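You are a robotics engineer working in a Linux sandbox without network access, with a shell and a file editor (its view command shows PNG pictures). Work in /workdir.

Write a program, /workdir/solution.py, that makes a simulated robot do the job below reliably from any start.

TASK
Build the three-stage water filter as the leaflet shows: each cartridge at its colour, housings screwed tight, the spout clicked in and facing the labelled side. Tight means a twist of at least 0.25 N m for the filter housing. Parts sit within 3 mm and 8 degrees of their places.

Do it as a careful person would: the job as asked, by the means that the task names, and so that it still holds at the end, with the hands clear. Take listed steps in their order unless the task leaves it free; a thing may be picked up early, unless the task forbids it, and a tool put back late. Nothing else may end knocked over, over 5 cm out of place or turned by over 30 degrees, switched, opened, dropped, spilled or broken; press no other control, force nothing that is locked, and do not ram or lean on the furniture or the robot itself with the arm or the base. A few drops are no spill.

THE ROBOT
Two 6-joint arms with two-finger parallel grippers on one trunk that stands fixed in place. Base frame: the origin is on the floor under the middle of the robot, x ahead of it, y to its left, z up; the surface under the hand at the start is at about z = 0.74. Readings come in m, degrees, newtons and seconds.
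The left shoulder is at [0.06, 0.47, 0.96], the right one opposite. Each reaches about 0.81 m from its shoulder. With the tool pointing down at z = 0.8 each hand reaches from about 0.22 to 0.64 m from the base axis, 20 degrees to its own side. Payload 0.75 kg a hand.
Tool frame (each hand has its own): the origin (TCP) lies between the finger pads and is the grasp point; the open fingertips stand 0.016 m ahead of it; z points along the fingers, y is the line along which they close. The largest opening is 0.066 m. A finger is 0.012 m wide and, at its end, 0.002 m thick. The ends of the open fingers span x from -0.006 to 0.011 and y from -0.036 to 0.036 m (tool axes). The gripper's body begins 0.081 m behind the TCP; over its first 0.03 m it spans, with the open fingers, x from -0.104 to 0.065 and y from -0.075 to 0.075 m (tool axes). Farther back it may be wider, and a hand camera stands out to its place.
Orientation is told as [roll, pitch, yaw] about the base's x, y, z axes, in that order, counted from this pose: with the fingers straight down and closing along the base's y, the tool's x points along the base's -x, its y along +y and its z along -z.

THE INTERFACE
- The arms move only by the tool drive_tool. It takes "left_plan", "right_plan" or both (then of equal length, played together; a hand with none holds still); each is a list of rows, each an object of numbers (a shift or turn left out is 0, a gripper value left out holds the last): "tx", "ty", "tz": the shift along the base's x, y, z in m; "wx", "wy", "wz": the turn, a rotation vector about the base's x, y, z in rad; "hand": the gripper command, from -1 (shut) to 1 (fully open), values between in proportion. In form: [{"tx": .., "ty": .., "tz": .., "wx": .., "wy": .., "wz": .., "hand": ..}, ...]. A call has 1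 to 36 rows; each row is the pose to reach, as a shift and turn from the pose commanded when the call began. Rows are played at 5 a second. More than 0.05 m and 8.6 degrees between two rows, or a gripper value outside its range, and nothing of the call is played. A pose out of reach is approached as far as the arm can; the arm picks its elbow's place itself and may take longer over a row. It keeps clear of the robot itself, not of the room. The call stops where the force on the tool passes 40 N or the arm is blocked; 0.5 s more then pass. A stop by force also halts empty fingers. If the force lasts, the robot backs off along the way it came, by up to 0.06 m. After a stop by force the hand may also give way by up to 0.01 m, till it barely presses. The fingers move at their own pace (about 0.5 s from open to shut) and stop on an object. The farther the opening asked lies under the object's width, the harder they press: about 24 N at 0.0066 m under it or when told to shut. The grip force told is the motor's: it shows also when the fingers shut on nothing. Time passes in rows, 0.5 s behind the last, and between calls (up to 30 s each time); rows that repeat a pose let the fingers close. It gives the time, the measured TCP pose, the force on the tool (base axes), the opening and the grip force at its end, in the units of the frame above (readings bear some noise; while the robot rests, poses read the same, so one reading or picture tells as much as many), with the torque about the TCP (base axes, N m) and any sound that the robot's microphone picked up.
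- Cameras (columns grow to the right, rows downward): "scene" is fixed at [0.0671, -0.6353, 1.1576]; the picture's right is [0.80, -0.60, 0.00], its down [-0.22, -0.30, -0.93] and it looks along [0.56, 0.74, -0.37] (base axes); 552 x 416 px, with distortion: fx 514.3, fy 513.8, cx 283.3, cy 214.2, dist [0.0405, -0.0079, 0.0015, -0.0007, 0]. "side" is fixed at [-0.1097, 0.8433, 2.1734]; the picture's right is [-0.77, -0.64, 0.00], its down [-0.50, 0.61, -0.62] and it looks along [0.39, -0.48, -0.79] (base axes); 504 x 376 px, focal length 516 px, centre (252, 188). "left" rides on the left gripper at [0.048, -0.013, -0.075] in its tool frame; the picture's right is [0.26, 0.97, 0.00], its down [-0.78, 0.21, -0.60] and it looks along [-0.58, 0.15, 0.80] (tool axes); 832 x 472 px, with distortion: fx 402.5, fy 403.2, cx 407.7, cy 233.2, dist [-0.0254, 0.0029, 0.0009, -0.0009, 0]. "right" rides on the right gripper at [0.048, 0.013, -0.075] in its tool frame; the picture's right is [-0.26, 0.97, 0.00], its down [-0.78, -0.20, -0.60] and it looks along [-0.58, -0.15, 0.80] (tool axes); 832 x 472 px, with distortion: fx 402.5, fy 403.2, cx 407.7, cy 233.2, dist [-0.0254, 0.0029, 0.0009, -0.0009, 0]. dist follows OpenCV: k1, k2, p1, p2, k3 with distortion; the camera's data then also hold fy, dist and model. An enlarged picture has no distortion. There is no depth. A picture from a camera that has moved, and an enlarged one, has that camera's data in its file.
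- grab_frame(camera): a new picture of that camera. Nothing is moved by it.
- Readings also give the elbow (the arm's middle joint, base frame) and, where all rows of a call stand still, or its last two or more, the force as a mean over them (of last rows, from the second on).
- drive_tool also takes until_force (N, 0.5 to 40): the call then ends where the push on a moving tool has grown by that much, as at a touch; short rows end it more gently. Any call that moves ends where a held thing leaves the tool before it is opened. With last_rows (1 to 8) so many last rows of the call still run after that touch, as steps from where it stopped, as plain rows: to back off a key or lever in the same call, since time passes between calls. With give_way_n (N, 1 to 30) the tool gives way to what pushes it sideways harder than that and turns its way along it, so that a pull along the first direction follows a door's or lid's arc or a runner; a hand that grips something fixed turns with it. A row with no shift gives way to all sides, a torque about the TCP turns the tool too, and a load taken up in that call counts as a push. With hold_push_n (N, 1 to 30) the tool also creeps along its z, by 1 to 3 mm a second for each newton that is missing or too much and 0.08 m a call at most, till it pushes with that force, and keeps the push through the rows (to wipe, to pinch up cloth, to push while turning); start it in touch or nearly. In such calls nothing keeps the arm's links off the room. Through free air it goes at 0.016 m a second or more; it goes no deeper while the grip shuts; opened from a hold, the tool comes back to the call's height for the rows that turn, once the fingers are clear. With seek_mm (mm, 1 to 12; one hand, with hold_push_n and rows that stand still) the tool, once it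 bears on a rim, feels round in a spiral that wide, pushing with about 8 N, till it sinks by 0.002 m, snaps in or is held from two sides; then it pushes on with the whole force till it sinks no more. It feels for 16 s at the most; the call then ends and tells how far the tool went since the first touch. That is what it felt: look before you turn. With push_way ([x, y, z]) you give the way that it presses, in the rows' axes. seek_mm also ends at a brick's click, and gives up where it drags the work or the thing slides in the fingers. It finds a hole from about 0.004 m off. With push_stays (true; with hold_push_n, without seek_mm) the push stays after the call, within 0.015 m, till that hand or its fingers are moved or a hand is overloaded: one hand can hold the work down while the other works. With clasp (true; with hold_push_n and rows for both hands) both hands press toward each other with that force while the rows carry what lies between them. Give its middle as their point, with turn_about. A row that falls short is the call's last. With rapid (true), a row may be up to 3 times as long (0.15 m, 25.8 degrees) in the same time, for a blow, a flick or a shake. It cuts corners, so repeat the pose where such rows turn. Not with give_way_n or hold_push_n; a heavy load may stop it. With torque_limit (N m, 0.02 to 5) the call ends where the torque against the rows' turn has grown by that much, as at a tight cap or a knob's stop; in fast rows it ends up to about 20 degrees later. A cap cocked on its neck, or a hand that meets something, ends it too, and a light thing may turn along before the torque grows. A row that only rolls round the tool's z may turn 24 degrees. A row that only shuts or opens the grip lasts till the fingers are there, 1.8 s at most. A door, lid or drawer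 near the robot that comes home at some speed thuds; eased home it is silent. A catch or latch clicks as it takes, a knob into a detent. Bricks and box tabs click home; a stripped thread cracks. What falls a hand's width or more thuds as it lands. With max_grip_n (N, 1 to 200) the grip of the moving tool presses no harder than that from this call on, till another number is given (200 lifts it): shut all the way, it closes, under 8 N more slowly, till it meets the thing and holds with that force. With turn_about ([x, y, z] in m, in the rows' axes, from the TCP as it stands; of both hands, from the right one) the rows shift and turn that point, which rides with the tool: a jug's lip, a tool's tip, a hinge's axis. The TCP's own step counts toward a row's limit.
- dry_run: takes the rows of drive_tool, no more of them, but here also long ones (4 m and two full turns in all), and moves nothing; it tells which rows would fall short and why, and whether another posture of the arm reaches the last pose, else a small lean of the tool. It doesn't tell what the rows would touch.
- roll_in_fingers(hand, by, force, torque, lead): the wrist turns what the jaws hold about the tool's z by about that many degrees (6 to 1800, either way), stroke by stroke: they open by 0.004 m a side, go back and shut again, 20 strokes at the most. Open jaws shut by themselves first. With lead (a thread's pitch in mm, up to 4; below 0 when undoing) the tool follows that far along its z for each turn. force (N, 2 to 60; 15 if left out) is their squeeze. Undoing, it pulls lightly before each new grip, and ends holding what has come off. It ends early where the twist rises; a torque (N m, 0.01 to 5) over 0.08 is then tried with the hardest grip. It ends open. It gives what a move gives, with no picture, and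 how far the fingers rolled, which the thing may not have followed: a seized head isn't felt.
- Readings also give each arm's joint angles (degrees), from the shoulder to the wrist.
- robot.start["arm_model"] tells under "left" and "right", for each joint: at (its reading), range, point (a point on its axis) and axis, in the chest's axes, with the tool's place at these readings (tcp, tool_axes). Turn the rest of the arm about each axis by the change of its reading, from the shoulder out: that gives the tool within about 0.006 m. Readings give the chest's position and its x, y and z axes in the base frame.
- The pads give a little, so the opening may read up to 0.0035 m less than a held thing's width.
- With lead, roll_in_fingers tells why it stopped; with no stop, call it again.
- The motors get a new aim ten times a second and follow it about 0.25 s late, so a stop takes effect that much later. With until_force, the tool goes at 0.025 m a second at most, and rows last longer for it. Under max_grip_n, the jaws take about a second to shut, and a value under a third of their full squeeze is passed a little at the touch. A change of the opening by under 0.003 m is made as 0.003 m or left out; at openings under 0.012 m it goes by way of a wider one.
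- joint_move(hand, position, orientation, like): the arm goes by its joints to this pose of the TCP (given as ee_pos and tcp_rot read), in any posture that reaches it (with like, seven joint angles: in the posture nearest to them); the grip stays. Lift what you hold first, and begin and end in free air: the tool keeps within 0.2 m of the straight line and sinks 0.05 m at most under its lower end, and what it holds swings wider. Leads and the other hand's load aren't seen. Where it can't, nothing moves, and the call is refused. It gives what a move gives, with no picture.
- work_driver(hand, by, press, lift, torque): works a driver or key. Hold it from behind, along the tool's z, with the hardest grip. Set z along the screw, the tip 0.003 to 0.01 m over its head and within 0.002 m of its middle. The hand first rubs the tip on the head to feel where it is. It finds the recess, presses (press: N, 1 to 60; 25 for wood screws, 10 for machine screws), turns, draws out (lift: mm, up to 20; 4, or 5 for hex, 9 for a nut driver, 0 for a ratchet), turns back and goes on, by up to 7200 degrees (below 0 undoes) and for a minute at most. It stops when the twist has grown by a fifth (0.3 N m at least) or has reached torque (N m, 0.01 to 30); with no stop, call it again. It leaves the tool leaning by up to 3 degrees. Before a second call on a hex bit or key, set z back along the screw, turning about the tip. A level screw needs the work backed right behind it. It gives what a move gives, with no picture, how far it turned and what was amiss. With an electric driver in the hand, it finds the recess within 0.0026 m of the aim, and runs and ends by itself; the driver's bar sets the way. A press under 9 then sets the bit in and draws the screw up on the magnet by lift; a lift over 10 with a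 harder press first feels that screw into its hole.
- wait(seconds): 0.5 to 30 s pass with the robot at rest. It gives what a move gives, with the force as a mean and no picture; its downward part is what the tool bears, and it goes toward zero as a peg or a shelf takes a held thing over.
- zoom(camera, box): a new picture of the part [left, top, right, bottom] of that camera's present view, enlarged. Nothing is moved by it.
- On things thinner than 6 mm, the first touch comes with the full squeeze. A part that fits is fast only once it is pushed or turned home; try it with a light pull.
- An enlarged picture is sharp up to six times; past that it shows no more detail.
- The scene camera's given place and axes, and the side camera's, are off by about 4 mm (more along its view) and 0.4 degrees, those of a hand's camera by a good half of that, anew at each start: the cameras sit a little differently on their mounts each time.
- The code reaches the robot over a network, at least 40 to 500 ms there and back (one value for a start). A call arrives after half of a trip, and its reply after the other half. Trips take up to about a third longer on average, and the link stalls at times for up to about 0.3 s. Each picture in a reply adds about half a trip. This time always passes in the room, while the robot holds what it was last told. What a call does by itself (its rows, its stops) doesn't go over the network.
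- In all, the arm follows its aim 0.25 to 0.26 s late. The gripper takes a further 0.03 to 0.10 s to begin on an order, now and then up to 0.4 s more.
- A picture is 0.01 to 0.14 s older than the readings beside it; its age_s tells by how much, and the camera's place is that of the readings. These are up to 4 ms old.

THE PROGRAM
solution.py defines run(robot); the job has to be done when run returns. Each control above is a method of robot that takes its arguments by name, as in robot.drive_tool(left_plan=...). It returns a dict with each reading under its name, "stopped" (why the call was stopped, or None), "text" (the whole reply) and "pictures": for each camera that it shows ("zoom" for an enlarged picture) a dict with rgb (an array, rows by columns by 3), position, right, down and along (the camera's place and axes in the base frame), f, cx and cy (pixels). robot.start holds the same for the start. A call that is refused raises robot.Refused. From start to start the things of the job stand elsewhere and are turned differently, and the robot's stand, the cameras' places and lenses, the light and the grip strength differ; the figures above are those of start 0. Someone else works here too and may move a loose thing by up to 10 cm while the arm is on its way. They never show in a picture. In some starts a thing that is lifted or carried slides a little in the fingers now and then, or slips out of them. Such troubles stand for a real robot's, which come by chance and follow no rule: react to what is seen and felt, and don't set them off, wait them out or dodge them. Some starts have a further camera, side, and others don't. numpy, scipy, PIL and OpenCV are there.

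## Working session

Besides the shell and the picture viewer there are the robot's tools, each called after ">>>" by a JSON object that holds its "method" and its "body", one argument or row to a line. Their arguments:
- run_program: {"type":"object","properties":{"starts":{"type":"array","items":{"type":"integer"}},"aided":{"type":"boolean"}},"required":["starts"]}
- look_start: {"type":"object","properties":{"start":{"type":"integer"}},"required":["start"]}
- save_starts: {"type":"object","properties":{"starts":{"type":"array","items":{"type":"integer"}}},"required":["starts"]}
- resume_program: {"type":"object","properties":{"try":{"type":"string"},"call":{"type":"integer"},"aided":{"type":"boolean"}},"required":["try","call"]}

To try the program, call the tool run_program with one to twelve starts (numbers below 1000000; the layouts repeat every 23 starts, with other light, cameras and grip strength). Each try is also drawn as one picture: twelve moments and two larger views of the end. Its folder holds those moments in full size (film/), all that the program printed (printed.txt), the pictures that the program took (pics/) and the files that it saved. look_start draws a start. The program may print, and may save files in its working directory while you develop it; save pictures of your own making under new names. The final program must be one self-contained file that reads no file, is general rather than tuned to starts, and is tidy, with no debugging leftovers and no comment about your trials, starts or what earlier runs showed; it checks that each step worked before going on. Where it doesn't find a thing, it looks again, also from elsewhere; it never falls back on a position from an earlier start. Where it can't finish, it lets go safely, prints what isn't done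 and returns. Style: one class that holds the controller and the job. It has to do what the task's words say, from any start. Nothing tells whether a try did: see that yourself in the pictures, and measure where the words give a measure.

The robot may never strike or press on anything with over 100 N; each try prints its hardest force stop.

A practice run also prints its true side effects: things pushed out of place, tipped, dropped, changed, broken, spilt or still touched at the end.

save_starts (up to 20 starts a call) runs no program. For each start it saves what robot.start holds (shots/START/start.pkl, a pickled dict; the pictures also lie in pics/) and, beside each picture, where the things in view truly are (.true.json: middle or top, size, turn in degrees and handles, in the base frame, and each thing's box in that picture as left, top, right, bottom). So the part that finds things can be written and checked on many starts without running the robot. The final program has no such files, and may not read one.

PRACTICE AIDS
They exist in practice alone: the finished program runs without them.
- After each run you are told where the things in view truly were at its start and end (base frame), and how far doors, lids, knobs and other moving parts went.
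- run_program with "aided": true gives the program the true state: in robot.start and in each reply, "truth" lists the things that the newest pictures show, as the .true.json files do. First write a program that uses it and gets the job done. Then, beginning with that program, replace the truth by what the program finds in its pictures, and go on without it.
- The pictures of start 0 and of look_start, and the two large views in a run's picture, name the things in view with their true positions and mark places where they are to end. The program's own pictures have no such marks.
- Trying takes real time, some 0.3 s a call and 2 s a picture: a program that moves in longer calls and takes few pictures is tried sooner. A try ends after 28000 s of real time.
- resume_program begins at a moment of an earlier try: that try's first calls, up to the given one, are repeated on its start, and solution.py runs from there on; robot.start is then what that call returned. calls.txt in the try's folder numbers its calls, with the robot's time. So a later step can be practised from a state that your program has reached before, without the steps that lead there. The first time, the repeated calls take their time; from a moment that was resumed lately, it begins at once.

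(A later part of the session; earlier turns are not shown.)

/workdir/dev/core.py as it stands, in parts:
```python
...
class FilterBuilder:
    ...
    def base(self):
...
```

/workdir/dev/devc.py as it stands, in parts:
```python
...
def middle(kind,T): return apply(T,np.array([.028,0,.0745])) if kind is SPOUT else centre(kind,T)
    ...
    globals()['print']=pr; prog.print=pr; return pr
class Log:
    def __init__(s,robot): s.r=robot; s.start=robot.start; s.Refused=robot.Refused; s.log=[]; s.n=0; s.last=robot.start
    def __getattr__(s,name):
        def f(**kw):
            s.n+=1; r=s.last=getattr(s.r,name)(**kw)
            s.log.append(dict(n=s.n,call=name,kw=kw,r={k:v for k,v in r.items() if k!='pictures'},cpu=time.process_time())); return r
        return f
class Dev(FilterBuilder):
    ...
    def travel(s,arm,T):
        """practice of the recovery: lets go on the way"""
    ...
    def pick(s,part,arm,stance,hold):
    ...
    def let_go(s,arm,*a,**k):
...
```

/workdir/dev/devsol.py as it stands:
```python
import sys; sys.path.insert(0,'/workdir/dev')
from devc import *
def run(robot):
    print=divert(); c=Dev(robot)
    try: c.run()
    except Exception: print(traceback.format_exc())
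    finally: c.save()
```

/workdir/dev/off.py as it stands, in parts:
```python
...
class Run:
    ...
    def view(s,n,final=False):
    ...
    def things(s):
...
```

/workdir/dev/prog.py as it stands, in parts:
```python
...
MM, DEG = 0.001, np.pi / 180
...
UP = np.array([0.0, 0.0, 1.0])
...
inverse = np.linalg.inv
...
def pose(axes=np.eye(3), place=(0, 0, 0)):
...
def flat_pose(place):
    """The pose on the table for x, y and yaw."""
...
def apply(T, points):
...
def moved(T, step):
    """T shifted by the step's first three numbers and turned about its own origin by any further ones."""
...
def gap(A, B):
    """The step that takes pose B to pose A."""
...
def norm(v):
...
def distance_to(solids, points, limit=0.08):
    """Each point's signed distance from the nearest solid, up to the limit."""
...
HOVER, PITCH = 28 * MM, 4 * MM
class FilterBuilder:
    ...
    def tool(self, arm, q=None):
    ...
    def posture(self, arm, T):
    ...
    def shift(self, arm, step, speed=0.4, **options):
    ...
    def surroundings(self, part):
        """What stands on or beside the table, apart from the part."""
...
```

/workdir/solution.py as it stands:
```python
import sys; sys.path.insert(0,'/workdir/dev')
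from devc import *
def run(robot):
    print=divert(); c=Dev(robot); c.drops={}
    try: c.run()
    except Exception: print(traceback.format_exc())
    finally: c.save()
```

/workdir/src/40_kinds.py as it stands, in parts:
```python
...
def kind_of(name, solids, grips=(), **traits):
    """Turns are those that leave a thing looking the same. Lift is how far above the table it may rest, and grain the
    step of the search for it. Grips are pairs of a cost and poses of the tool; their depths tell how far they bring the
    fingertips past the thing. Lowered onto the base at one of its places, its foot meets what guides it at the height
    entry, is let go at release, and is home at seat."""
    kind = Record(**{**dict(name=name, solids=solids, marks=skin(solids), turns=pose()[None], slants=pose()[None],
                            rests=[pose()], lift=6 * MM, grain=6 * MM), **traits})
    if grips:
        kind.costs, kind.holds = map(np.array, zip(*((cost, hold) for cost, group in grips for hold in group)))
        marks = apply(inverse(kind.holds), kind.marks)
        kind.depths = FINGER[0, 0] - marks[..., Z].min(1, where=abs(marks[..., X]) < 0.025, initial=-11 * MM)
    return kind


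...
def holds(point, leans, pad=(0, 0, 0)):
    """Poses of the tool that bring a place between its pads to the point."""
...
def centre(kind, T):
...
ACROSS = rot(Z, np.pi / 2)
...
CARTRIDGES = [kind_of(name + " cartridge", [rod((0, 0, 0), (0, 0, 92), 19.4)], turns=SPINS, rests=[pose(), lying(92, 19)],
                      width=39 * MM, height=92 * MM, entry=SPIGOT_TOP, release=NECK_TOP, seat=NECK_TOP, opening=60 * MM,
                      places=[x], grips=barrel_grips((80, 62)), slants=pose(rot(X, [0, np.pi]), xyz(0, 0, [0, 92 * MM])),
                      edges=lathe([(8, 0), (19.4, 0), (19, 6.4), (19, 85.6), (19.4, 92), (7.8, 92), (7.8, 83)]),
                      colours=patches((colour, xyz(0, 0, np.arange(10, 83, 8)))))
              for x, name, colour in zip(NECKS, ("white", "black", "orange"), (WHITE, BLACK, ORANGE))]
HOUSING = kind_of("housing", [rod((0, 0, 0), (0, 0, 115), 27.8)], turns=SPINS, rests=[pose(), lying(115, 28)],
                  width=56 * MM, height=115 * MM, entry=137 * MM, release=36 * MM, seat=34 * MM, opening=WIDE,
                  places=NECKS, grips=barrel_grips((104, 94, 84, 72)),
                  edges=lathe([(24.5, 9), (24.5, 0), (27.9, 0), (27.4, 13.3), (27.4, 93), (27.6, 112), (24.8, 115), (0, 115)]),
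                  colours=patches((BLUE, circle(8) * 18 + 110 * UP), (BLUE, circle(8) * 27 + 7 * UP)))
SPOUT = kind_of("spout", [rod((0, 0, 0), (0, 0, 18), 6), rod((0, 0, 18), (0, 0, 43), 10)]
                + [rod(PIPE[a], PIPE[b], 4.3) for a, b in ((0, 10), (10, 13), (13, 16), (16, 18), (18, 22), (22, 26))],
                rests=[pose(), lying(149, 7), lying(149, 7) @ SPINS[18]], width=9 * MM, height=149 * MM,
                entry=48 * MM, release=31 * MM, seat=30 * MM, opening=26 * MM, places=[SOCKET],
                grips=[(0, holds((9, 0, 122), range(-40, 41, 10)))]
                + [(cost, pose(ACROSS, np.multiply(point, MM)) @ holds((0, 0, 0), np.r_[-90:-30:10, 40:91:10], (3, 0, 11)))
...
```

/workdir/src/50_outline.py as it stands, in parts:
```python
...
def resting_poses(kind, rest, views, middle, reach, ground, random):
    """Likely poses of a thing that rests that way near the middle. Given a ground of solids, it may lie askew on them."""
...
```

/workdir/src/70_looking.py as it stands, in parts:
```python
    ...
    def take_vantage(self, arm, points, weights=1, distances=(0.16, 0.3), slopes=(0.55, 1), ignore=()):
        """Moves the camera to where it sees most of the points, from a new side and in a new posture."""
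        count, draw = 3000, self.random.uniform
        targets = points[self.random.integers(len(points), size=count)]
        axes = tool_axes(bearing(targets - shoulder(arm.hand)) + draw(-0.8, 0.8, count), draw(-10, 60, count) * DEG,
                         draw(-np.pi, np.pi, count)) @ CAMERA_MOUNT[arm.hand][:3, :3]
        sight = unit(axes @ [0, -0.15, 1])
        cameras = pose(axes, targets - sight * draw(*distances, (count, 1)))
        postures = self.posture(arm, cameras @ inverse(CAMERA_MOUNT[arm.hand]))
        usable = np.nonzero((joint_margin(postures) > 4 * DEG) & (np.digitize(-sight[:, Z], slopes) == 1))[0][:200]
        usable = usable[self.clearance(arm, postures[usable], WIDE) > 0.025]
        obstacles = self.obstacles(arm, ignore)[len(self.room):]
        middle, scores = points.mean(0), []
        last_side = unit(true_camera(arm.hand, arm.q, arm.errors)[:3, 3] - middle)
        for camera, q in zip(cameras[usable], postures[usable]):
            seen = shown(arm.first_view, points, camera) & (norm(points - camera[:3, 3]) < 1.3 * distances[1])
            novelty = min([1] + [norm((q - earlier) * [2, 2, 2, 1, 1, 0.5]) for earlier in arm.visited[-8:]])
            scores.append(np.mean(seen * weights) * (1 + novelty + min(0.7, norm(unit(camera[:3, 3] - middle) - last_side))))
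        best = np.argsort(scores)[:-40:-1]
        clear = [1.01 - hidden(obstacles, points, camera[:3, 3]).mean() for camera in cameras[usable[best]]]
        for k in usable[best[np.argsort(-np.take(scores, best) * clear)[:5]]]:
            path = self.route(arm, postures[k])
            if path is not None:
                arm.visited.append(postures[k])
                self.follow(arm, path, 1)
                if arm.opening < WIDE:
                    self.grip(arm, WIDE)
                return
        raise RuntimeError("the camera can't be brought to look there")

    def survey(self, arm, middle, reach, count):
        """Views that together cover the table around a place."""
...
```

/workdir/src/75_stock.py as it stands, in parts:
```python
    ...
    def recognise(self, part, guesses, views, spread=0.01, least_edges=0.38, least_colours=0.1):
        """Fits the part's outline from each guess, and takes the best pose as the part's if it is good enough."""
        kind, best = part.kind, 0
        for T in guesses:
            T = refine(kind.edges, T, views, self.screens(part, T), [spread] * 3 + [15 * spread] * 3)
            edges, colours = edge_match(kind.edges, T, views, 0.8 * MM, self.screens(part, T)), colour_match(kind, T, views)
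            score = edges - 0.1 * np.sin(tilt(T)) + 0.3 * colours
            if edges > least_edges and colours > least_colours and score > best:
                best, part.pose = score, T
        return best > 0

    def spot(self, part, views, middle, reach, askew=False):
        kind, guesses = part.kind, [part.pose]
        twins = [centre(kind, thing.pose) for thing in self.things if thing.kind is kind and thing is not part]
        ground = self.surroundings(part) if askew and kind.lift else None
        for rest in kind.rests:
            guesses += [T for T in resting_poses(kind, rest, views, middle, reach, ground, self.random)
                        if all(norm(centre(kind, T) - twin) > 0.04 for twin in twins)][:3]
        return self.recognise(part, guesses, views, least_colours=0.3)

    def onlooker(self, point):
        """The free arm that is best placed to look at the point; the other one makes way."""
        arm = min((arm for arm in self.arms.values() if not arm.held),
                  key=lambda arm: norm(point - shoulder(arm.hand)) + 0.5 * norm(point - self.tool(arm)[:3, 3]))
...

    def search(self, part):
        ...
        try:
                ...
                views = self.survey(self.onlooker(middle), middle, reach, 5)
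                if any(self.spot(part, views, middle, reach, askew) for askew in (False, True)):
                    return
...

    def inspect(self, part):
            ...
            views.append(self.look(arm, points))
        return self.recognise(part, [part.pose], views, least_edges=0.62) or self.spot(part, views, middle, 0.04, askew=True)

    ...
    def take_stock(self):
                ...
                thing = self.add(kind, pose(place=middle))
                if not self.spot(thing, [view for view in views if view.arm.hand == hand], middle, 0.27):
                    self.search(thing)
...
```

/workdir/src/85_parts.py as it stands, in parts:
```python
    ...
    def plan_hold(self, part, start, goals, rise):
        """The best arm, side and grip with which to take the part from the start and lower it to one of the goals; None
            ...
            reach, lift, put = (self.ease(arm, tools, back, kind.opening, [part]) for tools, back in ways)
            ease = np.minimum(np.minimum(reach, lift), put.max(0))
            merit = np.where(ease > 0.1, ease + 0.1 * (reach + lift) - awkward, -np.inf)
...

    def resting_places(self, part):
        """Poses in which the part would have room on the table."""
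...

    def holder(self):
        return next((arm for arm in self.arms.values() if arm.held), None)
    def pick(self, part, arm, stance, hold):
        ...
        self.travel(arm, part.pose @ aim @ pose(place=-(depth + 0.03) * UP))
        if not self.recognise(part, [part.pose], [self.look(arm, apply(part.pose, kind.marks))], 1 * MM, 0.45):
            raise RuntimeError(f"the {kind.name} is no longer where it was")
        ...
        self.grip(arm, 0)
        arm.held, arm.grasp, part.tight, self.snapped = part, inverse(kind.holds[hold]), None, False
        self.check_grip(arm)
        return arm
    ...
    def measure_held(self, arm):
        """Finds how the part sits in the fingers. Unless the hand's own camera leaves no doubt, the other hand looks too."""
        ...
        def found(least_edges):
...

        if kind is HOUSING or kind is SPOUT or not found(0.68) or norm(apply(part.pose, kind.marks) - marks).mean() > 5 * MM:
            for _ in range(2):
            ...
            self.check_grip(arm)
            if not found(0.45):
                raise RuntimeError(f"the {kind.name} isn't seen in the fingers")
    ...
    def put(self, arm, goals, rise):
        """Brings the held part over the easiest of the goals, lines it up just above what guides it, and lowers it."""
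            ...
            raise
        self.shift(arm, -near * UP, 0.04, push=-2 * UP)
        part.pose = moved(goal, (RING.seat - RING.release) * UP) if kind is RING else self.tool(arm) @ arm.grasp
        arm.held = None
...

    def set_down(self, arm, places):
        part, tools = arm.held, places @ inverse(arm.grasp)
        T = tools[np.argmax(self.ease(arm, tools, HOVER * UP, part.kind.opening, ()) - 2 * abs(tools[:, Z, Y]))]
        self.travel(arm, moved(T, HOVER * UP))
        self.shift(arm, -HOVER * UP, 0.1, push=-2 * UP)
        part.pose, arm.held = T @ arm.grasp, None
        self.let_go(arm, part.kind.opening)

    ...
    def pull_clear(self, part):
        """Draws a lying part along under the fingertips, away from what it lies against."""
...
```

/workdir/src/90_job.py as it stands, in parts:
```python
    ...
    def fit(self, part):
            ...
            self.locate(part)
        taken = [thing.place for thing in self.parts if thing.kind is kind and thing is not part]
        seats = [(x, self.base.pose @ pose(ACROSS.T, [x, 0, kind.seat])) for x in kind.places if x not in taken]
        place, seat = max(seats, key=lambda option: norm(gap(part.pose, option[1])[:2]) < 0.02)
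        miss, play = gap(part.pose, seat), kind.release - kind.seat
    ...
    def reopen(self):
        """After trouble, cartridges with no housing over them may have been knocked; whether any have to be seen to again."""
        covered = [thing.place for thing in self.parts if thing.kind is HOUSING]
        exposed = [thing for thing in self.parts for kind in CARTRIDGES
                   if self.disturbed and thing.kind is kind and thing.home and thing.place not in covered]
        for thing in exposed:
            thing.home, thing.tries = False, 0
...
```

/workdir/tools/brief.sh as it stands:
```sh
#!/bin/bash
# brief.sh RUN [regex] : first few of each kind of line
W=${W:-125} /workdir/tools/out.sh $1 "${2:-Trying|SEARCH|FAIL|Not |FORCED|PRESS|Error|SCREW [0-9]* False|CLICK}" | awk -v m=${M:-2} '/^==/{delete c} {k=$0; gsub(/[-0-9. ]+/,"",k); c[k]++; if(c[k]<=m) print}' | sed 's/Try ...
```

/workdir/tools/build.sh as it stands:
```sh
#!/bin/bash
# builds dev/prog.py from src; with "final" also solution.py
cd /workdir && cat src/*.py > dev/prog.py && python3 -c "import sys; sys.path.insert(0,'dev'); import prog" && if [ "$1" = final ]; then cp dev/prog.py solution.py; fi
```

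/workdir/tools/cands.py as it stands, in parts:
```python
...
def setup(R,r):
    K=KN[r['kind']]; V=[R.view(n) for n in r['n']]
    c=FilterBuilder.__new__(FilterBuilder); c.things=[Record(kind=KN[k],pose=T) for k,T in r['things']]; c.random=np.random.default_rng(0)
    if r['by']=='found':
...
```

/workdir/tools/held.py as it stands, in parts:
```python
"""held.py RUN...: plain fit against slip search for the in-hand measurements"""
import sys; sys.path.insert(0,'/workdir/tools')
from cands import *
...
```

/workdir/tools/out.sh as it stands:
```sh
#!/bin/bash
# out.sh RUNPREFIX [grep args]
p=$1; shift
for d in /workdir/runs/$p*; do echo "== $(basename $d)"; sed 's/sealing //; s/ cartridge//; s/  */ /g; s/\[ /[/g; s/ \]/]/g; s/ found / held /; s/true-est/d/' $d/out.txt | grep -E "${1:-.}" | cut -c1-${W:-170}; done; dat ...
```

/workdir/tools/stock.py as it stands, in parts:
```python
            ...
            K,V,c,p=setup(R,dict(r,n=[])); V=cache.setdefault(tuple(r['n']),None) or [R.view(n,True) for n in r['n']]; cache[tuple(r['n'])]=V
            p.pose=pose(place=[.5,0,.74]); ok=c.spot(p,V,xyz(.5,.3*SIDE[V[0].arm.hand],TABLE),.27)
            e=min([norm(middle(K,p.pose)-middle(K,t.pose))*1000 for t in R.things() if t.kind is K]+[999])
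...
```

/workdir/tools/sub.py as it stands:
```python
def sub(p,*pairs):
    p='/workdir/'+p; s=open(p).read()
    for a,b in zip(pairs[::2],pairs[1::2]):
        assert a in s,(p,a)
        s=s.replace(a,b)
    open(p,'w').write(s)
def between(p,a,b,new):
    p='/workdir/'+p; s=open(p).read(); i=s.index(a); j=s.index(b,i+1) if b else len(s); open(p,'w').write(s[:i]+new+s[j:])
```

```bash
cd /workdir && cp -r src tmp/src_028 && cat > tmp/e.py <<'EOF'
import sys; sys.path.insert(0,'/workdir/tools')
from sub import *
sub('src/70_looking.py',
'''"""Moves the camera to where it sees most of the points, from a new side and in a new posture."""''',
'''"""Moves the camera, if it can, to where it sees most of the points, from a new side and in a new posture."""''',
'''                return
        raise RuntimeError("the camera can't be brought to look there")
''','''                return
''')
sub('src/75_stock.py','0.3 * colours','0.6 * colours')
between('src/75_stock.py','    def spot(','    def onlooker','''    def seats(self, part):
        """The places on the base that are free for the part, and its pose at each."""
        taken = [thing.place for thing in self.things if thing.kind is part.kind and thing is not part]
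        return {x: self.base.pose @ pose(ACROSS.T, [x, 0, part.kind.seat]) for x in part.kind.places if x not in taken}

    def spot(self, part, views, middle, reach, askew=True):
        """Whether the views show the part near the middle: resting flat or, if it may, askew on other things or on its seat."""
        kind, groups = part.kind, [[part.pose]]
        for ground in (None, self.surroundings(part)) if askew and kind.lift else (None,):
            groups += [resting_poses(kind, rest, views, middle, reach, ground, self.random) for rest in kind.rests]
        groups += [moved(seat, np.outer([0, 7 * MM], UP)) for seat in self.seats(part).values()
                   if askew and norm(seat[:2, 3] - middle[:2]) < reach]
        twins = [centre(kind, thing.pose) for thing in self.things if thing.kind is kind and thing is not part]
        guesses = [T for group in groups
                   for T in islice((T for T in group if all(norm(centre(kind, T) - twin) > 0.04 for twin in twins)), 3)]
        return self.recognise(part, guesses, views, least_colours=0.3)

''')
sub('src/75_stock.py',
'if any(self.spot(part, views, middle, reach, askew) for askew in (False, True)):','if self.spot(part, views, middle, reach):',
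'middle, 0.04, askew=True)','middle, 0.04)',
'if view.arm.hand == hand], middle, 0.27):','if view.arm.hand == hand], middle, 0.27, askew=False):')
sub('src/40_kinds.py','rests=[pose()], lift','rests=[pose()], places=(), lift')
sub('src/85_parts.py','1 * MM, 0.45)','1 * MM, 0.3)','found(0.68)','found(0.5)','found(0.45)','found(0.38)')
between('src/85_parts.py','    def resting_places','    def holder','''    def resting_places(self, part, rests):
        """Poses in which the part would have room on the table."""
        spots = flat_pose(self.random.uniform([0.28, -0.52, -np.pi], [0.56, 0.52, np.pi], (400, 3)))
        room = distance_to(self.surroundings(part), apply(spots, 12 * MM * UP), 0.1)
        return spots[np.argsort(-room)[:60]] @ self.random.choice(rests, 60)

    def stopovers(self, part, goals, rise):
        """Resting places from which the part could be taken to one of the goals."""
        places = self.resting_places(part, part.kind.rests[part.kind is SPOUT:])
        places = islice((T for T in places if self.plan_hold(part, T, goals, rise)), 8)
        return np.reshape([T @ part.kind.turns for T in places], (-1, 4, 4))

    def carry(self, part, goals, rise):
        """Takes the part to one of the goals or, if the grip has to be changed for that, to a stopover; whether it got to
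        the goal."""
        arm, places = self.holder(), None
        if arm and (arm.held is not part or arm.fumbles > (8 if part.kind is SPOUT else 3)):
            self.set_down(arm)
            return False
        if not arm:
            plan = self.plan_hold(part, part.pose, goals, rise)
            if not plan:
                places = self.stopovers(part, goals, rise)
                plan = self.plan_hold(part, part.pose, places, HOVER)
            if not plan:
                self.pull_clear(part)
                return False
            arm = self.pick(part, *plan)
            self.shift(arm, (max(rise, 0.04) if norm(gap(part.pose, goals[0])[:2]) < 0.02 else 0.04) * UP, 0.25)
        arm.fumbles += 1
        if self.ease(arm, goals @ inverse(arm.grasp), rise * UP, part.kind.opening, ()).max() > 0:
            self.put(arm, goals, rise)
            return True
        self.measure_held(arm)
        self.set_down(arm, self.stopovers(part, goals, rise) if places is None else places)
        return False

''')
sub('src/85_parts.py','''        arm.held, arm.grasp, part.tight, self.snapped = part, inverse(kind.holds[hold]), None, False
''','''        arm.held, arm.grasp, arm.fumbles = part, inverse(kind.holds[hold]), 0
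        part.tight, self.snapped = None, False
''','''        self.shift(arm, -near * UP, 0.04, push=-2 * UP)
''','''        for again in (True, True, False):
            self.shift(arm, -near * UP, 0.04, push=-2 * UP)
            drift = gap(self.tool(arm) @ arm.grasp, goal)[:3] * [1, 1, 0]
            if norm(drift) < 3 * MM or not again:
                break
            self.shift(arm, near * UP - 0.7 * drift, 0.1)
''')
between('src/85_parts.py','    def set_down','        self.travel(arm, moved(T, HOVER','''    def set_down(self, arm, *wanted):
        """Puts the held part on the table, at one of the wanted places if it can."""
        part, kind = arm.held, arm.held.kind
        anywhere = (self.resting_places(part, kind.rests)[:, None] @ kind.turns[::2]).reshape(-1, 4, 4)
        for places in (*wanted, anywhere):
            tools = places @ inverse(arm.grasp)
            ease = self.ease(arm, tools, HOVER * UP, kind.opening, ())
            if ease.max(initial=0) > 0:
                break
        T = tools[np.argmax(ease + 2 * (ease > 0) - 2 * abs(tools[:, Z, Y]))]
''')
sub('src/85_parts.py','''        part.pose, arm.held = T @ arm.grasp, None
        self.let_go(arm, part.kind.opening)''','''        part.pose, arm.held = T @ arm.grasp, None
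        self.let_go(arm, kind.opening)''')
sub('src/90_job.py','''        taken = [thing.place for thing in self.parts if thing.kind is kind and thing is not part]
        seats = [(x, self.base.pose @ pose(ACROSS.T, [x, 0, kind.seat])) for x in kind.places if x not in taken]
        place, seat = max(seats, key''','''        place, seat = max(self.seats(part).items(), key''',
'''        covered = [thing.place for thing in self.parts if thing.kind is HOUSING]
        exposed = [thing for thing in self.parts for kind in CARTRIDGES
                   if self.disturbed and thing.kind is kind and thing.home and thing.place not in covered]
''','''        feet = np.array([thing.pose[:3, 3] for thing in self.parts if thing.kind is HOUSING])
        exposed = [thing for thing in self.parts for kind in CARTRIDGES
                   if self.disturbed and thing.kind is kind and thing.home and norm(feet - thing.pose[:3, 3]).min() > 0.025]
''')
sub('dev/devc.py','''            s.n+=1; r=''','''            if s.n>=Log.cap: raise StopIteration('call cap')
            s.n+=1; r=''','class Log:\n','class Log:\n    cap=1250\n')
EOF
python3 tmp/e.py && sed -i "s/raise StopIteration('call cap')/raise TimeoutError('call cap')/" dev/devc.py && tools/build.sh && tools/fake.sh 3
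```

```text
0 [ 353. 4. -121.] ..... rL0/0_15 rL0/0_15 rL10/0_15 oL10/10_62 bL0/0_62 wL20/20_62 hR40/40_94 hR30/30_84 hLR10/80^72 sR10/10o122 | 695 calls 1860s cpu 21
1 [345. 25. -75.] ... rL0/0_15 rL0/0_15 rL10/0_15 oL10/10_62 bL0/0_62 wL20/20_62 hR30/30_72 hR20/20_72 hLR40/50_72 sR10/10o122 | 681 calls 1805s cpu 19
2 [ 344. -0. -117.] ........ rL0/0_15 rL0/0_15 rL10/0_15 oL10/10_62 bL0/0_62 wL20/20_62 hR40/40_94 hR30/30_84 hLR50/40_84 sR10/10o122 | 718 calls 1902s cpu 19
3 [ 330. -52. -119.] .... rL10/10^14 rL0/0_15 rL20/0_15 oL20/20_62 bL10/10_62 wL20/20_62 hR20/20_72 hR20/20_72 hLR40/50_72 sR0/0o122 | 687 calls 1765s cpu 18
4 [ 334. -47. -110.] .. rL10/10^14 rL0/0_15 rL10/0_15 oL20/20_62 bL10/10_62 wL20/20_62 hR20/20_72 hR10/10_72 hR30/30_72 sR10/10o122 | 672 calls 1684s cpu 18
5 [366. -39. -46.] ... rL20/20^13 rL0/0_15 rL10/0_15 oL30/30_62 bL10/10_62 wL20/20_62 hR20/20_72 hR20/20_72 hLR40/50^72 sR0/0o122 | 678 calls 1801s cpu 18
6 [340. 23. -66.] .... rL0/0_15 rL0/0_15 rL10/0_15 oL20/20_62 bL0/0_62 wL20/20_62 hR30/30_84 hR30/30_84 hLR30/60_72 sR10/10o122 | 688 calls 1830s cpu 18
7 [335. 7. -62.] ....... rL0/0_15 rL0/0_15 rL10/0_15 oL20/20_62 bL0/0_62 wL20/20_62 hR30/30_72 hR20/20_72 hLR14/80^72 sR0/0o122 | 710 calls 1885s cpu 19
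8 [342. -0. -71.] .. rL10/10^14 rL0/0_15 rL10/0_15 oL20/20_62 bL0/0_62 wL20/20_62 hR30/30_84 hR20/20_72 hR20/20_72 sR0/0o122 | 673 calls 1823s cpu 17
9 [354. -42. -55.] ..... rL20/20^13 rL0/0_15 rL10/0_15 oL30/30_62 bL10/10_62 wL20/20_62 hR20/20_72 hR20/20_72 hLR40/50_72 sR0/0o122 | 692 calls 1827s cpu 18
10 [362. 18. -78.] ... rL0/0_15 rL0/0_15 rL10/0_15 oL20/20_62 bL0/0_62 wL20/20_62 hR40/40_94 hR20/20_72 hLR40/50_72 sR10/10o122 | 679 calls 1834s cpu 20
11 [294. 14. -88.] ... rL0/0_15 rL0/0_15 rL10/0_15 oL10/10_62 bL0/0_62 wL10/10_62 hR30/30_84 hR20/20_72 hLR50/40_94 sR0/0o122 | 681 calls 1751s cpu 22
12 [ 344. -6. -117.] ....... rL0/0_15 rL0/0_15 rL10/0_15 oL20/20_62 bL0/0_62 wL20/20_62 hR40/40_94 hR30/30_84 hLR50/40_84 sR10/10o122 | 709 calls 1913s cpu 22
13 [ 332. -50. -105.] ... rL20/20^13 rL0/0_15 rL0/0_15 oL30/30_62 bL10/10_62 wL10/10_62 hR20/20_72 hR10/10_72 hR20/20_72 sR0/0o122 | 683 calls 1715s cpu 20
14 [ 334. -49. -108.] .... rL20/20^13 rL0/0_15 rL10/0_15 oL20/20_62 bL10/10_62 wL20/20_62 hR20/20_72 hR30/30_84 hLR40/50_72 sR10/10o122 | 687 calls 1778s cpu 18
15 [365. -39. -52.] .... rL20/20^13 rL0/0_15 rL20/0_15 oL30/30_62 bL10/10_62 wL20/20_62 hR20/20_72 hR20/20_72 hLR40/50_72 sR0/0o122 | 686 calls 1800s cpu 19
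16 [310. 40. -67.] ..... rL0/0_15 rL0/0_15 rL10/0_15 oL10/10_62 bL0/0_62 wL20/20_62 hR30/30_72 hR30/30_84 hLR40/50_72 sR10/10o122 | 695 calls 1887s cpu 19
17 [361. -5. -70.] .. rL10/10^14 rL0/0_15 rL10/0_15 oL20/20_62 bL0/0_62 wL20/20_62 hR30/30_84 hR20/20_72 hR20/20_72 sR0/0o122 | 673 calls 1829s cpu 17
18 [356. -51. -97.] .. rL20/20^13 rL0/0_15 rL10/0_15 oL30/30_62 bL10/10_62 wL20/20_62 hR20/20_72 hR20/20_72 hLR61/30^104 !there is no clear way for the arm. sR0/0o122 | 681 calls 1795s cpu 17
19 [340. -8. -64.] .... rL10/10^14 rL0/0_15 rL30/0_15 oL20/20_62 bL0/0_62 wL30/30_62 hR20/20_72 hR30/30_84 hLR50/40_72 sR10/10o122 | 688 calls 1830s cpu 16
```

```bash
cd /workdir && sed -i 's/put.max(0))/put.max(0, initial=0))/' src/85_parts.py && tools/build.sh && sed -i 's/,TABLE),.27)/,TABLE),.27,False)/' tools/stock.py && python3 - <<'EOF'
import sys; sys.path.insert(0,'/workdir/tools')
from sub import *
sub('tools/cands.py',"c.things=[Record(kind=KN[k],pose=T) for k,T in r['things']];","c.things=[Record(kind=KN[k],pose=T,place=None) for k,T in r['things']]; c.base=c.things[0];")
EOF
export OMP_NUM_THREADS=1; python3 tools/stock.py 028_start1 028_start5 027_start2 027_start6 > tmp/h1.txt 2>&1 & python3 tools/stock.py 028_start7 027_start3 025_start17 024_start8 > tmp/h2.txt 2>&1; wait; cat tmp/h1.txt tmp/h2.txt | cut -c1-250
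```

```text
028_start1 t 64/85 c 57/53 c 70/88 c 69/86 r 78/94 r 75/83 r 69/82 t 55/74 h 64/62 h 62/78 h 58/51 s 58/68 B60 cpu 47
028_start5 t 57/82 c 52/62 c 69/82 c 67/82 r 77/74 r 77/74 r 73/67 t 65/81 h 66/61 h 63/59 h 54/60 s 55/76 B53 B57 B59 B58 B61 B60 B57 B63 cpu 96
027_start2 t 71/86 c 52/79 c 68/80 c 66/74 r 82/93 r 80/93 r 74/92 t 50/77 t 46/72 h 67/68 h 64/69 h 57/73 s 55/67 cpu 149
027_start6 t 68/84 c 56/83 c 66/88 c 66/86 r 81/89 r 81/89 r 81/88 t 58/83 h 62/60 h 57/73 h 49/48 s 53/60 cpu 208
028_start7 t 61/83 c 60/78 c 72/90 c 72/82 r 78/89 r 76/81 r 76/81 t 54/82 h 63/64 h 69/64 h 59/77 s 61/68 B57 B61 B59 B58 B56 B55 B58 B60 cpu 49
027_start3 t 67/87 c 59/79 c 76/82 c 74/79 r 73/88 r 75/80 r 75/80 t 60/72 h 67/67 h 62/60 h 61/69 s 61/63 B54 B45 B49 B56 B53 B57 B46 B44 cpu 98
025_start17 t 61/84 c 60/80 c 73/84 c 71/69 r 75/91 r 69/91 r 74/83 t 54/77 h 70/66 h 69/64 h 68/59 s 62/78 B58 B58 B57 B65 cpu 146
Traceback (most recent call last):
  File "/workdir/tools/stock.py", line 8, in <module>
    K,V,c,p=setup(R,dict(r,n=[])); V=cache.setdefault(tuple(r['n']),None) or [R.view(n,True) for n in r['n']]; cache[tuple(r['n'])]=V
            ~~~~~^^^^^^^^^^^^^^^^
  File "/workdir/tools/cands.py", line 6, in setup
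    c=FilterBuilder.__new__(FilterBuilder); c.things=[Record(kind=KN[k],pose=T,place=None) for k,T in r['things']]; c.base=c.things[0]; c.random=np.random.default_rng(0)
                                                                  ~~^^^
KeyError: 'rest'
```

```bash
cd /workdir && cp dev/devsol.py solution.py
```

```text
(no output)
```

>>> {"method": "run_program", "body": {
  "starts": [10,11,13,15,18],
  "aided": true
}}

```text
start 10: the program ran to its end; ended at 1711 s after 607 calls; force stops 0; side effects: none; picture: runs/029_start10/film.png
truly, at the start (base frame, m): filter base middle [0.522, -0.043, 0.77], turned -112.0 degrees; sealing ring middle [0.465, 0.222, 0.753], turned -87.0 degrees; white filter cartridge middle [0.635, 0.327, 0.79], turned -87.0 degrees; sealing ring middle [0.553, 0.227, 0.753], turned -87.0 degrees; black filter cartridge middle [0.46, 0.317, 0.79], turned -87.0 degrees; sealing ring middle [0.641, 0.232, 0.753], turned -87.0 degrees; orange filter cartridge middle [0.547, 0.322, 0.79], turned -87.0 degrees; filter housing middle [0.397, -0.309, 0.768], turned -101.0 degrees; filter housing middle [0.577, -0.292, 0.801], turned -88.0 degrees; filter housing middle [0.665, -0.289, 0.801], turned -88.0 degrees; filter spout middle [0.579, -0.392, 0.818], turned -88.0 degrees; housing tray middle [0.578, -0.337, 0.751], turned -88.0 degrees
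truly, at the end (base frame, m): filter base middle [0.341, 0.005, 0.77], turned -72.0 degrees; sealing ring middle [0.359, -0.051, 0.771], turned 53.0 degrees; white filter cartridge middle [0.308, 0.107, 0.831], turned 177.0 degrees; sealing ring middle [0.333, 0.027, 0.771], turned -117.0 degrees; black filter cartridge middle [0.333, 0.028, 0.831], turned -138.0 degrees; sealing ring middle [0.307, 0.107, 0.771], turned -110.0 degrees; orange filter cartridge middle [0.36, -0.052, 0.831], turned -166.0 degrees; filter housing middle [0.36, -0.052, 0.831], turned -86.0 degrees; filter housing middle [0.308, 0.108, 0.831], turned -12.0 degrees; filter housing middle [0.334, 0.028, 0.831], turned -48.0 degrees; filter spout middle [0.353, -0.123, 0.846], turned -71.0 degrees; housing tray middle [0.578, -0.337, 0.751], turned -88.0 degrees; cartridge tray middle [0.55, 0.272, 0.747], turned -87.0 degrees

start 11: the program ran to its end; ended at 2224 s after 806 calls; force stops 0; side effects: none; picture: runs/029_start11/film.png
truly, at the start (base frame, m): filter base middle [0.52, 0.038, 0.77], turned -41.0 degrees; sealing ring middle [0.471, 0.322, 0.753], turned -81.0 degrees; white filter cartridge middle [0.63, 0.443, 0.79], turned -81.0 degrees; sealing ring middle [0.558, 0.336, 0.753], turned -81.0 degrees; black filter cartridge middle [0.456, 0.415, 0.79], turned -81.0 degrees; sealing ring middle [0.645, 0.35, 0.753], turned -81.0 degrees; orange filter cartridge middle [0.543, 0.429, 0.79], turned -81.0 degrees; filter housing middle [0.447, -0.251, 0.772], turned -93.0 degrees; filter housing middle [0.552, -0.206, 0.801], turned -91.0 degrees; filter housing middle [0.64, -0.207, 0.801], turned -91.0 degrees; filter spout middle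 [0.549, -0.306, 0.818], turned -91.0 degrees; cartridge tray middle [0.551, 0.38, 0.747], turned -81.0 degrees
truly, at the end (base frame, m): filter base middle [0.327, 0.012, 0.77], turned -61.0 degrees; sealing ring middle [0.358, -0.04, 0.771], turned 113.0 degrees; white filter cartridge middle [0.275, 0.107, 0.831], turned -134.0 degrees; sealing ring middle [0.315, 0.033, 0.771], turned -106.0 degrees; black filter cartridge middle [0.315, 0.033, 0.831], turned -145.0 degrees; sealing ring middle [0.274, 0.107, 0.771], turned -125.0 degrees; orange filter cartridge middle [0.357, -0.04, 0.831], turned -175.0 degrees; filter housing middle [0.357, -0.04, 0.831], turned -60.0 degrees; filter housing middle [0.274, 0.107, 0.831], turned 7.0 degrees; filter housing middle [0.316, 0.033, 0.831], turned -49.0 degrees; filter spout middle [0.364, -0.111, 0.846], turned -60.0 degrees; cartridge tray middle [0.55, 0.38, 0.747], turned -81.0 degrees; housing tray middle [0.554, -0.253, 0.751], turned -91.0 degrees

start 13: the program ran to its end; ended at 4144 s after 1250 calls; force stops 1, the hardest at 62 N; side effects: trio spout is still touched; picture: runs/029_start13/film.png
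truly, at the start (base frame, m): filter base middle [0.574, 0.038, 0.77], turned -113.0 degrees; sealing ring middle [0.464, 0.315, 0.753], turned -85.0 degrees; white filter cartridge middle [0.631, 0.425, 0.79], turned -85.0 degrees; sealing ring middle [0.552, 0.323, 0.753], turned -85.0 degrees; black filter cartridge middle [0.456, 0.41, 0.79], turned -85.0 degrees; sealing ring middle [0.64, 0.331, 0.753], turned -85.0 degrees; orange filter cartridge middle [0.544, 0.418, 0.79], turned -85.0 degrees; filter housing middle [0.472, -0.222, 0.801], turned -97.0 degrees; filter housing middle [0.559, -0.232, 0.801], turned -97.0 degrees; filter housing middle [0.646, -0.242, 0.801], turned -97.0 degrees; filter spout middle [0.546, -0.331, 0.818], turned -97.0 degrees; cartridge tray middle [0.548, 0.368, 0.747], turned -85.0 degrees
truly, at the end (base frame, m): filter base middle [0.296, 0.014, 0.77], turned -90.0 degrees; sealing ring middle [0.296, -0.047, 0.771], turned -90.0 degrees; white filter cartridge middle [0.297, 0.121, 0.831], turned -135.0 degrees; sealing ring middle [0.296, 0.038, 0.771], turned -127.0 degrees; black filter cartridge middle [0.296, 0.039, 0.831], turned -142.0 degrees; sealing ring middle [0.296, 0.122, 0.771], turned -129.0 degrees; orange filter cartridge middle [0.297, -0.046, 0.831], turned -155.0 degrees; filter housing middle [0.296, 0.122, 0.831], turned -62.0 degrees; filter housing middle [0.296, 0.038, 0.831], turned -36.0 degrees; filter housing middle [0.296, -0.046, 0.831], turned -44.0 degrees; filter spout middle [0.11, -0.096, 0.841], turned 173.0 degrees; water filter leaflet middle [0.826, 0.093, 0.873], turned -91.0 degrees; cartridge tray middle [0.548, 0.368, 0.747], turned -85.0 degrees; housing tray middle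 [0.553, -0.277, 0.751], turned -97.0 degrees

start 15: the program ran to its end; ended at 1784 s after 635 calls; force stops 0; side effects: none; picture: runs/029_start15/film.png
truly, at the start (base frame, m): filter base middle [0.494, -0.004, 0.77], turned 32.0 degrees; sealing ring middle [0.479, 0.228, 0.753], turned -96.0 degrees; white filter cartridge middle [0.664, 0.303, 0.79], turned -96.0 degrees; sealing ring middle [0.566, 0.219, 0.753], turned -96.0 degrees; black filter cartridge middle [0.489, 0.323, 0.79], turned -96.0 degrees; sealing ring middle [0.653, 0.209, 0.753], turned -96.0 degrees; orange filter cartridge middle [0.577, 0.313, 0.79], turned -96.0 degrees; filter housing middle [0.455, -0.382, 0.772], turned 114.0 degrees; filter housing middle [0.542, -0.321, 0.801], turned -82.0 degrees; filter housing middle [0.629, -0.309, 0.801], turned -82.0 degrees; filter spout middle [0.554, -0.42, 0.818], turned -82.0 degrees
truly, at the end (base frame, m): filter base middle [0.363, -0.005, 0.77], turned -58.0 degrees; sealing ring middle [0.396, -0.056, 0.771], turned 67.0 degrees; white filter cartridge middle [0.306, 0.087, 0.831], turned -176.0 degrees; sealing ring middle [0.351, 0.015, 0.771], turned -134.0 degrees; black filter cartridge middle [0.351, 0.015, 0.831], turned 177.0 degrees; sealing ring middle [0.306, 0.085, 0.771], turned -116.0 degrees; orange filter cartridge middle [0.396, -0.055, 0.831], turned -170.0 degrees; filter housing middle [0.396, -0.056, 0.831], turned -86.0 degrees; filter housing middle [0.306, 0.086, 0.831], turned 2.0 degrees; filter housing middle [0.351, 0.015, 0.831], turned -38.0 degrees; filter spout middle [0.406, -0.126, 0.846], turned -57.0 degrees; housing tray middle [0.546, -0.367,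 0.751], turned -83.0 degrees; cartridge tray middle [0.571, 0.263, 0.747], turned -96.0 degrees

start 18: the program ran to its end; ended at 1608 s after 623 calls; force stops 0; side effects: none; picture: runs/029_start18/film.png
truly, at the start (base frame, m): filter base middle [0.492, 0.018, 0.77], turned -116.0 degrees; sealing ring middle [0.479, 0.279, 0.753], turned -95.0 degrees; white filter cartridge middle [0.663, 0.359, 0.79], turned -95.0 degrees; sealing ring middle [0.567, 0.272, 0.753], turned -95.0 degrees; black filter cartridge middle [0.488, 0.374, 0.79], turned -95.0 degrees; sealing ring middle [0.655, 0.264, 0.753], turned -95.0 degrees; orange filter cartridge middle [0.575, 0.366, 0.79], turned -95.0 degrees; filter housing middle [0.469, -0.346, 0.772], turned -72.0 degrees; filter housing middle [0.564, -0.281, 0.801], turned -91.0 degrees; filter housing middle [0.652, -0.282, 0.801], turned -91.0 degrees; filter spout middle [0.562, -0.381, 0.818], turned -91.0 degrees; cartridge tray middle [0.571, 0.316, 0.747], turned -95.0 degrees; housing tray middle [0.563, -0.326, 0.751], turned -91.0 degrees
truly, at the end (base frame, m): filter base middle [0.324, 0.003, 0.77], turned -107.0 degrees; sealing ring middle [0.307, -0.055, 0.771], turned 108.0 degrees; white filter cartridge middle [0.357, 0.106, 0.831], turned 177.0 degrees; sealing ring middle [0.331, 0.026, 0.771], turned -126.0 degrees; black filter cartridge middle [0.332, 0.026, 0.831], turned 178.0 degrees; sealing ring middle [0.357, 0.106, 0.771], turned -122.0 degrees; orange filter cartridge middle [0.307, -0.055, 0.831], turned -165.0 degrees; filter housing middle [0.307, -0.054, 0.831], turned -70.0 degrees; filter housing middle [0.356, 0.106, 0.831], turned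 -56.0 degrees; filter housing middle [0.331, 0.026, 0.831], turned -52.0 degrees; filter spout middle [0.26, -0.109, 0.846], turned -106.0 degrees; housing tray middle [0.562, -0.327, 0.751], turned -91.0 degrees; cartridge tray middle [0.571, 0.316, 0.747], turned -95.0 degrees
```

```bash
cd /workdir && M=2 tools/brief.sh 029; W=150 tools/out.sh 029_start13 | sed -n '/HOLD [0-9]* spout/,$p' | grep -v 'inspect base' | head -40
```

```text
== 029_start10
 rec 252 held black FAIL v1 e0.13 c0.69 est [-24.4 0.3 134.7] t0.2 d [0.4 0.2 -37.7] t1.0
! the spout doesn't go on.
CLICK 589 599 True [-2, -3, 4, 7, 8, 11, 12, 17, 18, -4]
== 029_start11
 rec 54 spot white FAIL v5 e-0.04 c0.82 est [-186.3 182.2 46.] t0.0 d [3.6 195.6 4.] t0.0
SEARCH 54 white
 rec 66 spot white FAIL v5 e-0.02 c0.86 est [-186.3 182.2 46.] t0.0 d [3.6 195.6 4.] t0.0
! the housing has slipped in the fingers.
! the spout doesn't sit right.
! the spout doesn't sit right.
CLICK 790 798 True [-3, 3, 7, 9, 11, 14, 17, -5]
== 029_start13
! the spout doesn't sit right.
! stopped in row 8 (right hand): the force on the tool passed its limit at 62 N (the readings are from afte
! the spout doesn't sit right.
 rec 729 spot spout FAIL v2 e-0.04 c0.24 est [78.1 -43.2 81.6] t1.0 yaw -6.4 d [31.9 -142.8 19.4] t93.0
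SEARCH 729 spout
 rec 740 spot spout FAIL v5 e0.05 c0.35 est [78.1 -43.2 81.6] t1.0 yaw -6.4 d [31.9 -142.8 19.4] t93.0
! the spout isn't seen well enough.
! the spout can't be reached.
! the spout can't be reached.
SEARCH 797 spout
! the spout isn't seen well enough.
 def search(s,part): print('SEARCH',s.robot.n,part.kind.name); super().search(part)
 if s.n>=Log.cap: raise TimeoutError('call cap')
TimeoutError: call cap
== 029_start15
 rec 280 held black FAIL v1 e0.22 c0.77 est [-24.6 0.2 132.4] t0.1 d [-0.1 -0.1 1.6] t0.0
 rec 290 held black FAIL v1 e0.23 c0.77 est [-23.9 -0.2 97.] t0.2 d [0.1 -0.3 2.] t1.0
! a move would leave the arm's reach.
CLICK 617 627 True [-3, -2, 4, 5, 8, 12, 13, 15, 18, -5]
== 029_start18
! the housing has slipped in the fingers.
CLICK 606 615 True [-4, 4, 6, 7, 9, 13, 16, 19, -5]
22:21
HOLD 568 spout right lean 2/0 camz 0.0 z122 q [15. 39. 69. -0. 71. 23.] slant 0
 rec 583 held spout OK v3 e0.70 c0.57 est [126.8 -29.3 147.3] t0.6 yaw 0.8 d [0.2 -0.7 0.7] t1.0
 settle 584 r [-1.2 1.8 -1.1] -> [0.7 -0.7 1.5] 5
 settle 591 r [2.3 3.8 8.] -> [0.6 -0.9 0.6] 5
 rec 606 spot spout OK v2 e0.60 c0.78 est [133.3 -76.8 63.2] t65.0 yaw -65.6 d [-1.3 8.8 14.8] t72.0
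Trying again, since the spout doesn't sit right.
 rec 613 spot base OK v2 e0.46 c0.59 est [0. 0. 30.5] t0.5 d [0. 0. -0.5] t0.0
 rec 617 spot spout OK v2 e0.68 c0.70 est [131.6 -65.7 77.2] t71.3 yaw -63.2 d [0.4 -2.3 0.8] t72.0
 rec 631 spot spout OK v2 e0.65 c0.73 est [145.1 -60.4 87.2] t81.3 yaw -71.9 d [-0.1 -0.6 0.8] t81.0
 rec 644 spot spout OK v2 e0.39 c0.33 est [123.5 16.9 0.6] t89.4 yaw -88.7 d [89.5 -39.9 9.4] t94.0
STOP r 647 [153.3 17.9 43.9] q6 130 w 49.2 0.1 F [-2.6, -1.6, 3.2] tz -0.01 stopped: stopped in row 8 (right hand): the force on the tool passed its l
Trying again, since stopped in row 8 (right hand): the force on the tool passed its limit at 62 N (the readings are from after the stop); the commande
 rec 657 spot base OK v2 e0.57 c0.53 est [0. 0. 30.5] t1.2 d [0. -0. -0.5] t0.0
 rec 661 spot spout OK v2 e0.48 c0.73 est [211.7 -23.3 2.3] t94.9 yaw 112.3 d [2.3 1.3 5.7] t93.0
HOLD 661 spout right lean 9/90 camz 1.0 z72 q [52. 24. 124. 10. 26. 23.] slant 0
 rec 674 held spout OK v3 e0.64 c0.72 est [211.4 -23.2 48.9] t93.2 yaw 112.6 d [0.6 2.2 1.1] t93.0
 rec 683 inspect spout OK v2 e0.68 c0.77 est [101. 147.4 7.4] t93.3 yaw 82.0 d [-1. 0.6 0.6] t93.0
HOLD 683 spout right lean 13/80 camz 1.0 z74 q [50. 53. 64. -13. 57. 66.] slant 0
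 rec 697 held spout OK v3 e0.66 c0.57 est [125.6 -26.9 151.2] t0.4 yaw 1.4 d [-0.6 0.9 1.8] t1.0
 rec 708 held spout OK v3 e0.63 c0.55 est [127.2 -28.6 112.9] t1.6 yaw -0.5 d [-0.2 0.6 1.1] t1.0
 rec 718 spot spout OK v2 e0.41 c0.43 est [78.3 -42.8 81.6] t1.0 yaw -6.8 d [31.7 -143.2 19.4] t93.0
Trying again, since the spout doesn't sit right.
 rec 725 spot base OK v2 e0.53 c0.61 est [-0. 0. 30.5] t1.4 d [0. 0. -0.5] t0.0
 rec 729 spot spout FAIL v2 e-0.04 c0.24 est [78.1 -43.2 81.6] t1.0 yaw -6.4 d [31.9 -142.8 19.4] t93.0
SEARCH 729 spout
 rec 740 spot spout FAIL v5 e0.05 c0.35 est [78.1 -43.2 81.6] t1.0 yaw -6.4 d [31.9 -142.8 19.4] t93.0
 rec 750 spot spout FAIL v5 e-0.00 c0.35 est [78.1 -43.2 81.6] t1.0 yaw -6.4 d [31.9 -142.8 19.4] t93.0
 rec 760 spot spout OK v5 e0.40 c0.44 est [23.6 452.1 -6.4] t91.3 yaw -179.2 d [86.4 -638.1 107.4] t93.0
 rec 764 spot spout FAIL v2 e0.19 c0.33 est [23.6 452.1 -6.4] t91.3 yaw -179.2 d [86.4 -638.1 107.4] t93.0
Trying again, since the spout isn't seen well enough.
 rec 770 spot base OK v2 e0.57 c0.50 est [-0. 0. 30.5] t0.8 d [0. -0. -0.5] t0.0
 rec 774 spot spout OK v2 e0.59 c0.52 est [-59.8 402.1 39.] t112.8 yaw 41.6 d [169.8 -588.1 62.] t93.0
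Trying again, since the spout can't be reached.
 rec 781 spot base OK v2 e0.53 c0.62 est [-0. 0. 30.5] t0.2 d [0. 0. -0.5] t0.0
 rec 787 spot spout OK v2 e0.44 c0.39 est [-136.7 443.4 -1.] t106.3 yaw -151.5 d [246.7 -629.4 102.] t93.0
Trying again, since the spout can't be reached.
 rec 797 spot spout FAIL v2 e0.18 c0.27 est [-136.7 443.4 -1.] t106.3 yaw -151.5 d [246.7 -629.4 102.] t93.0
SEARCH 797 spout
 rec 808 spot spout FAIL v5 e0.11 c0.33 est [-136.7 443.4 -1.] t106.3 yaw -151.5 d [246.7 -629.4 102.] t93.0
 rec 818 spot spout FAIL v5 e0.20 c0.40 est [-136.7 443.4 -1.] t106.3 yaw -151.5 d [246.7 -629.4 102.] t93.0
```

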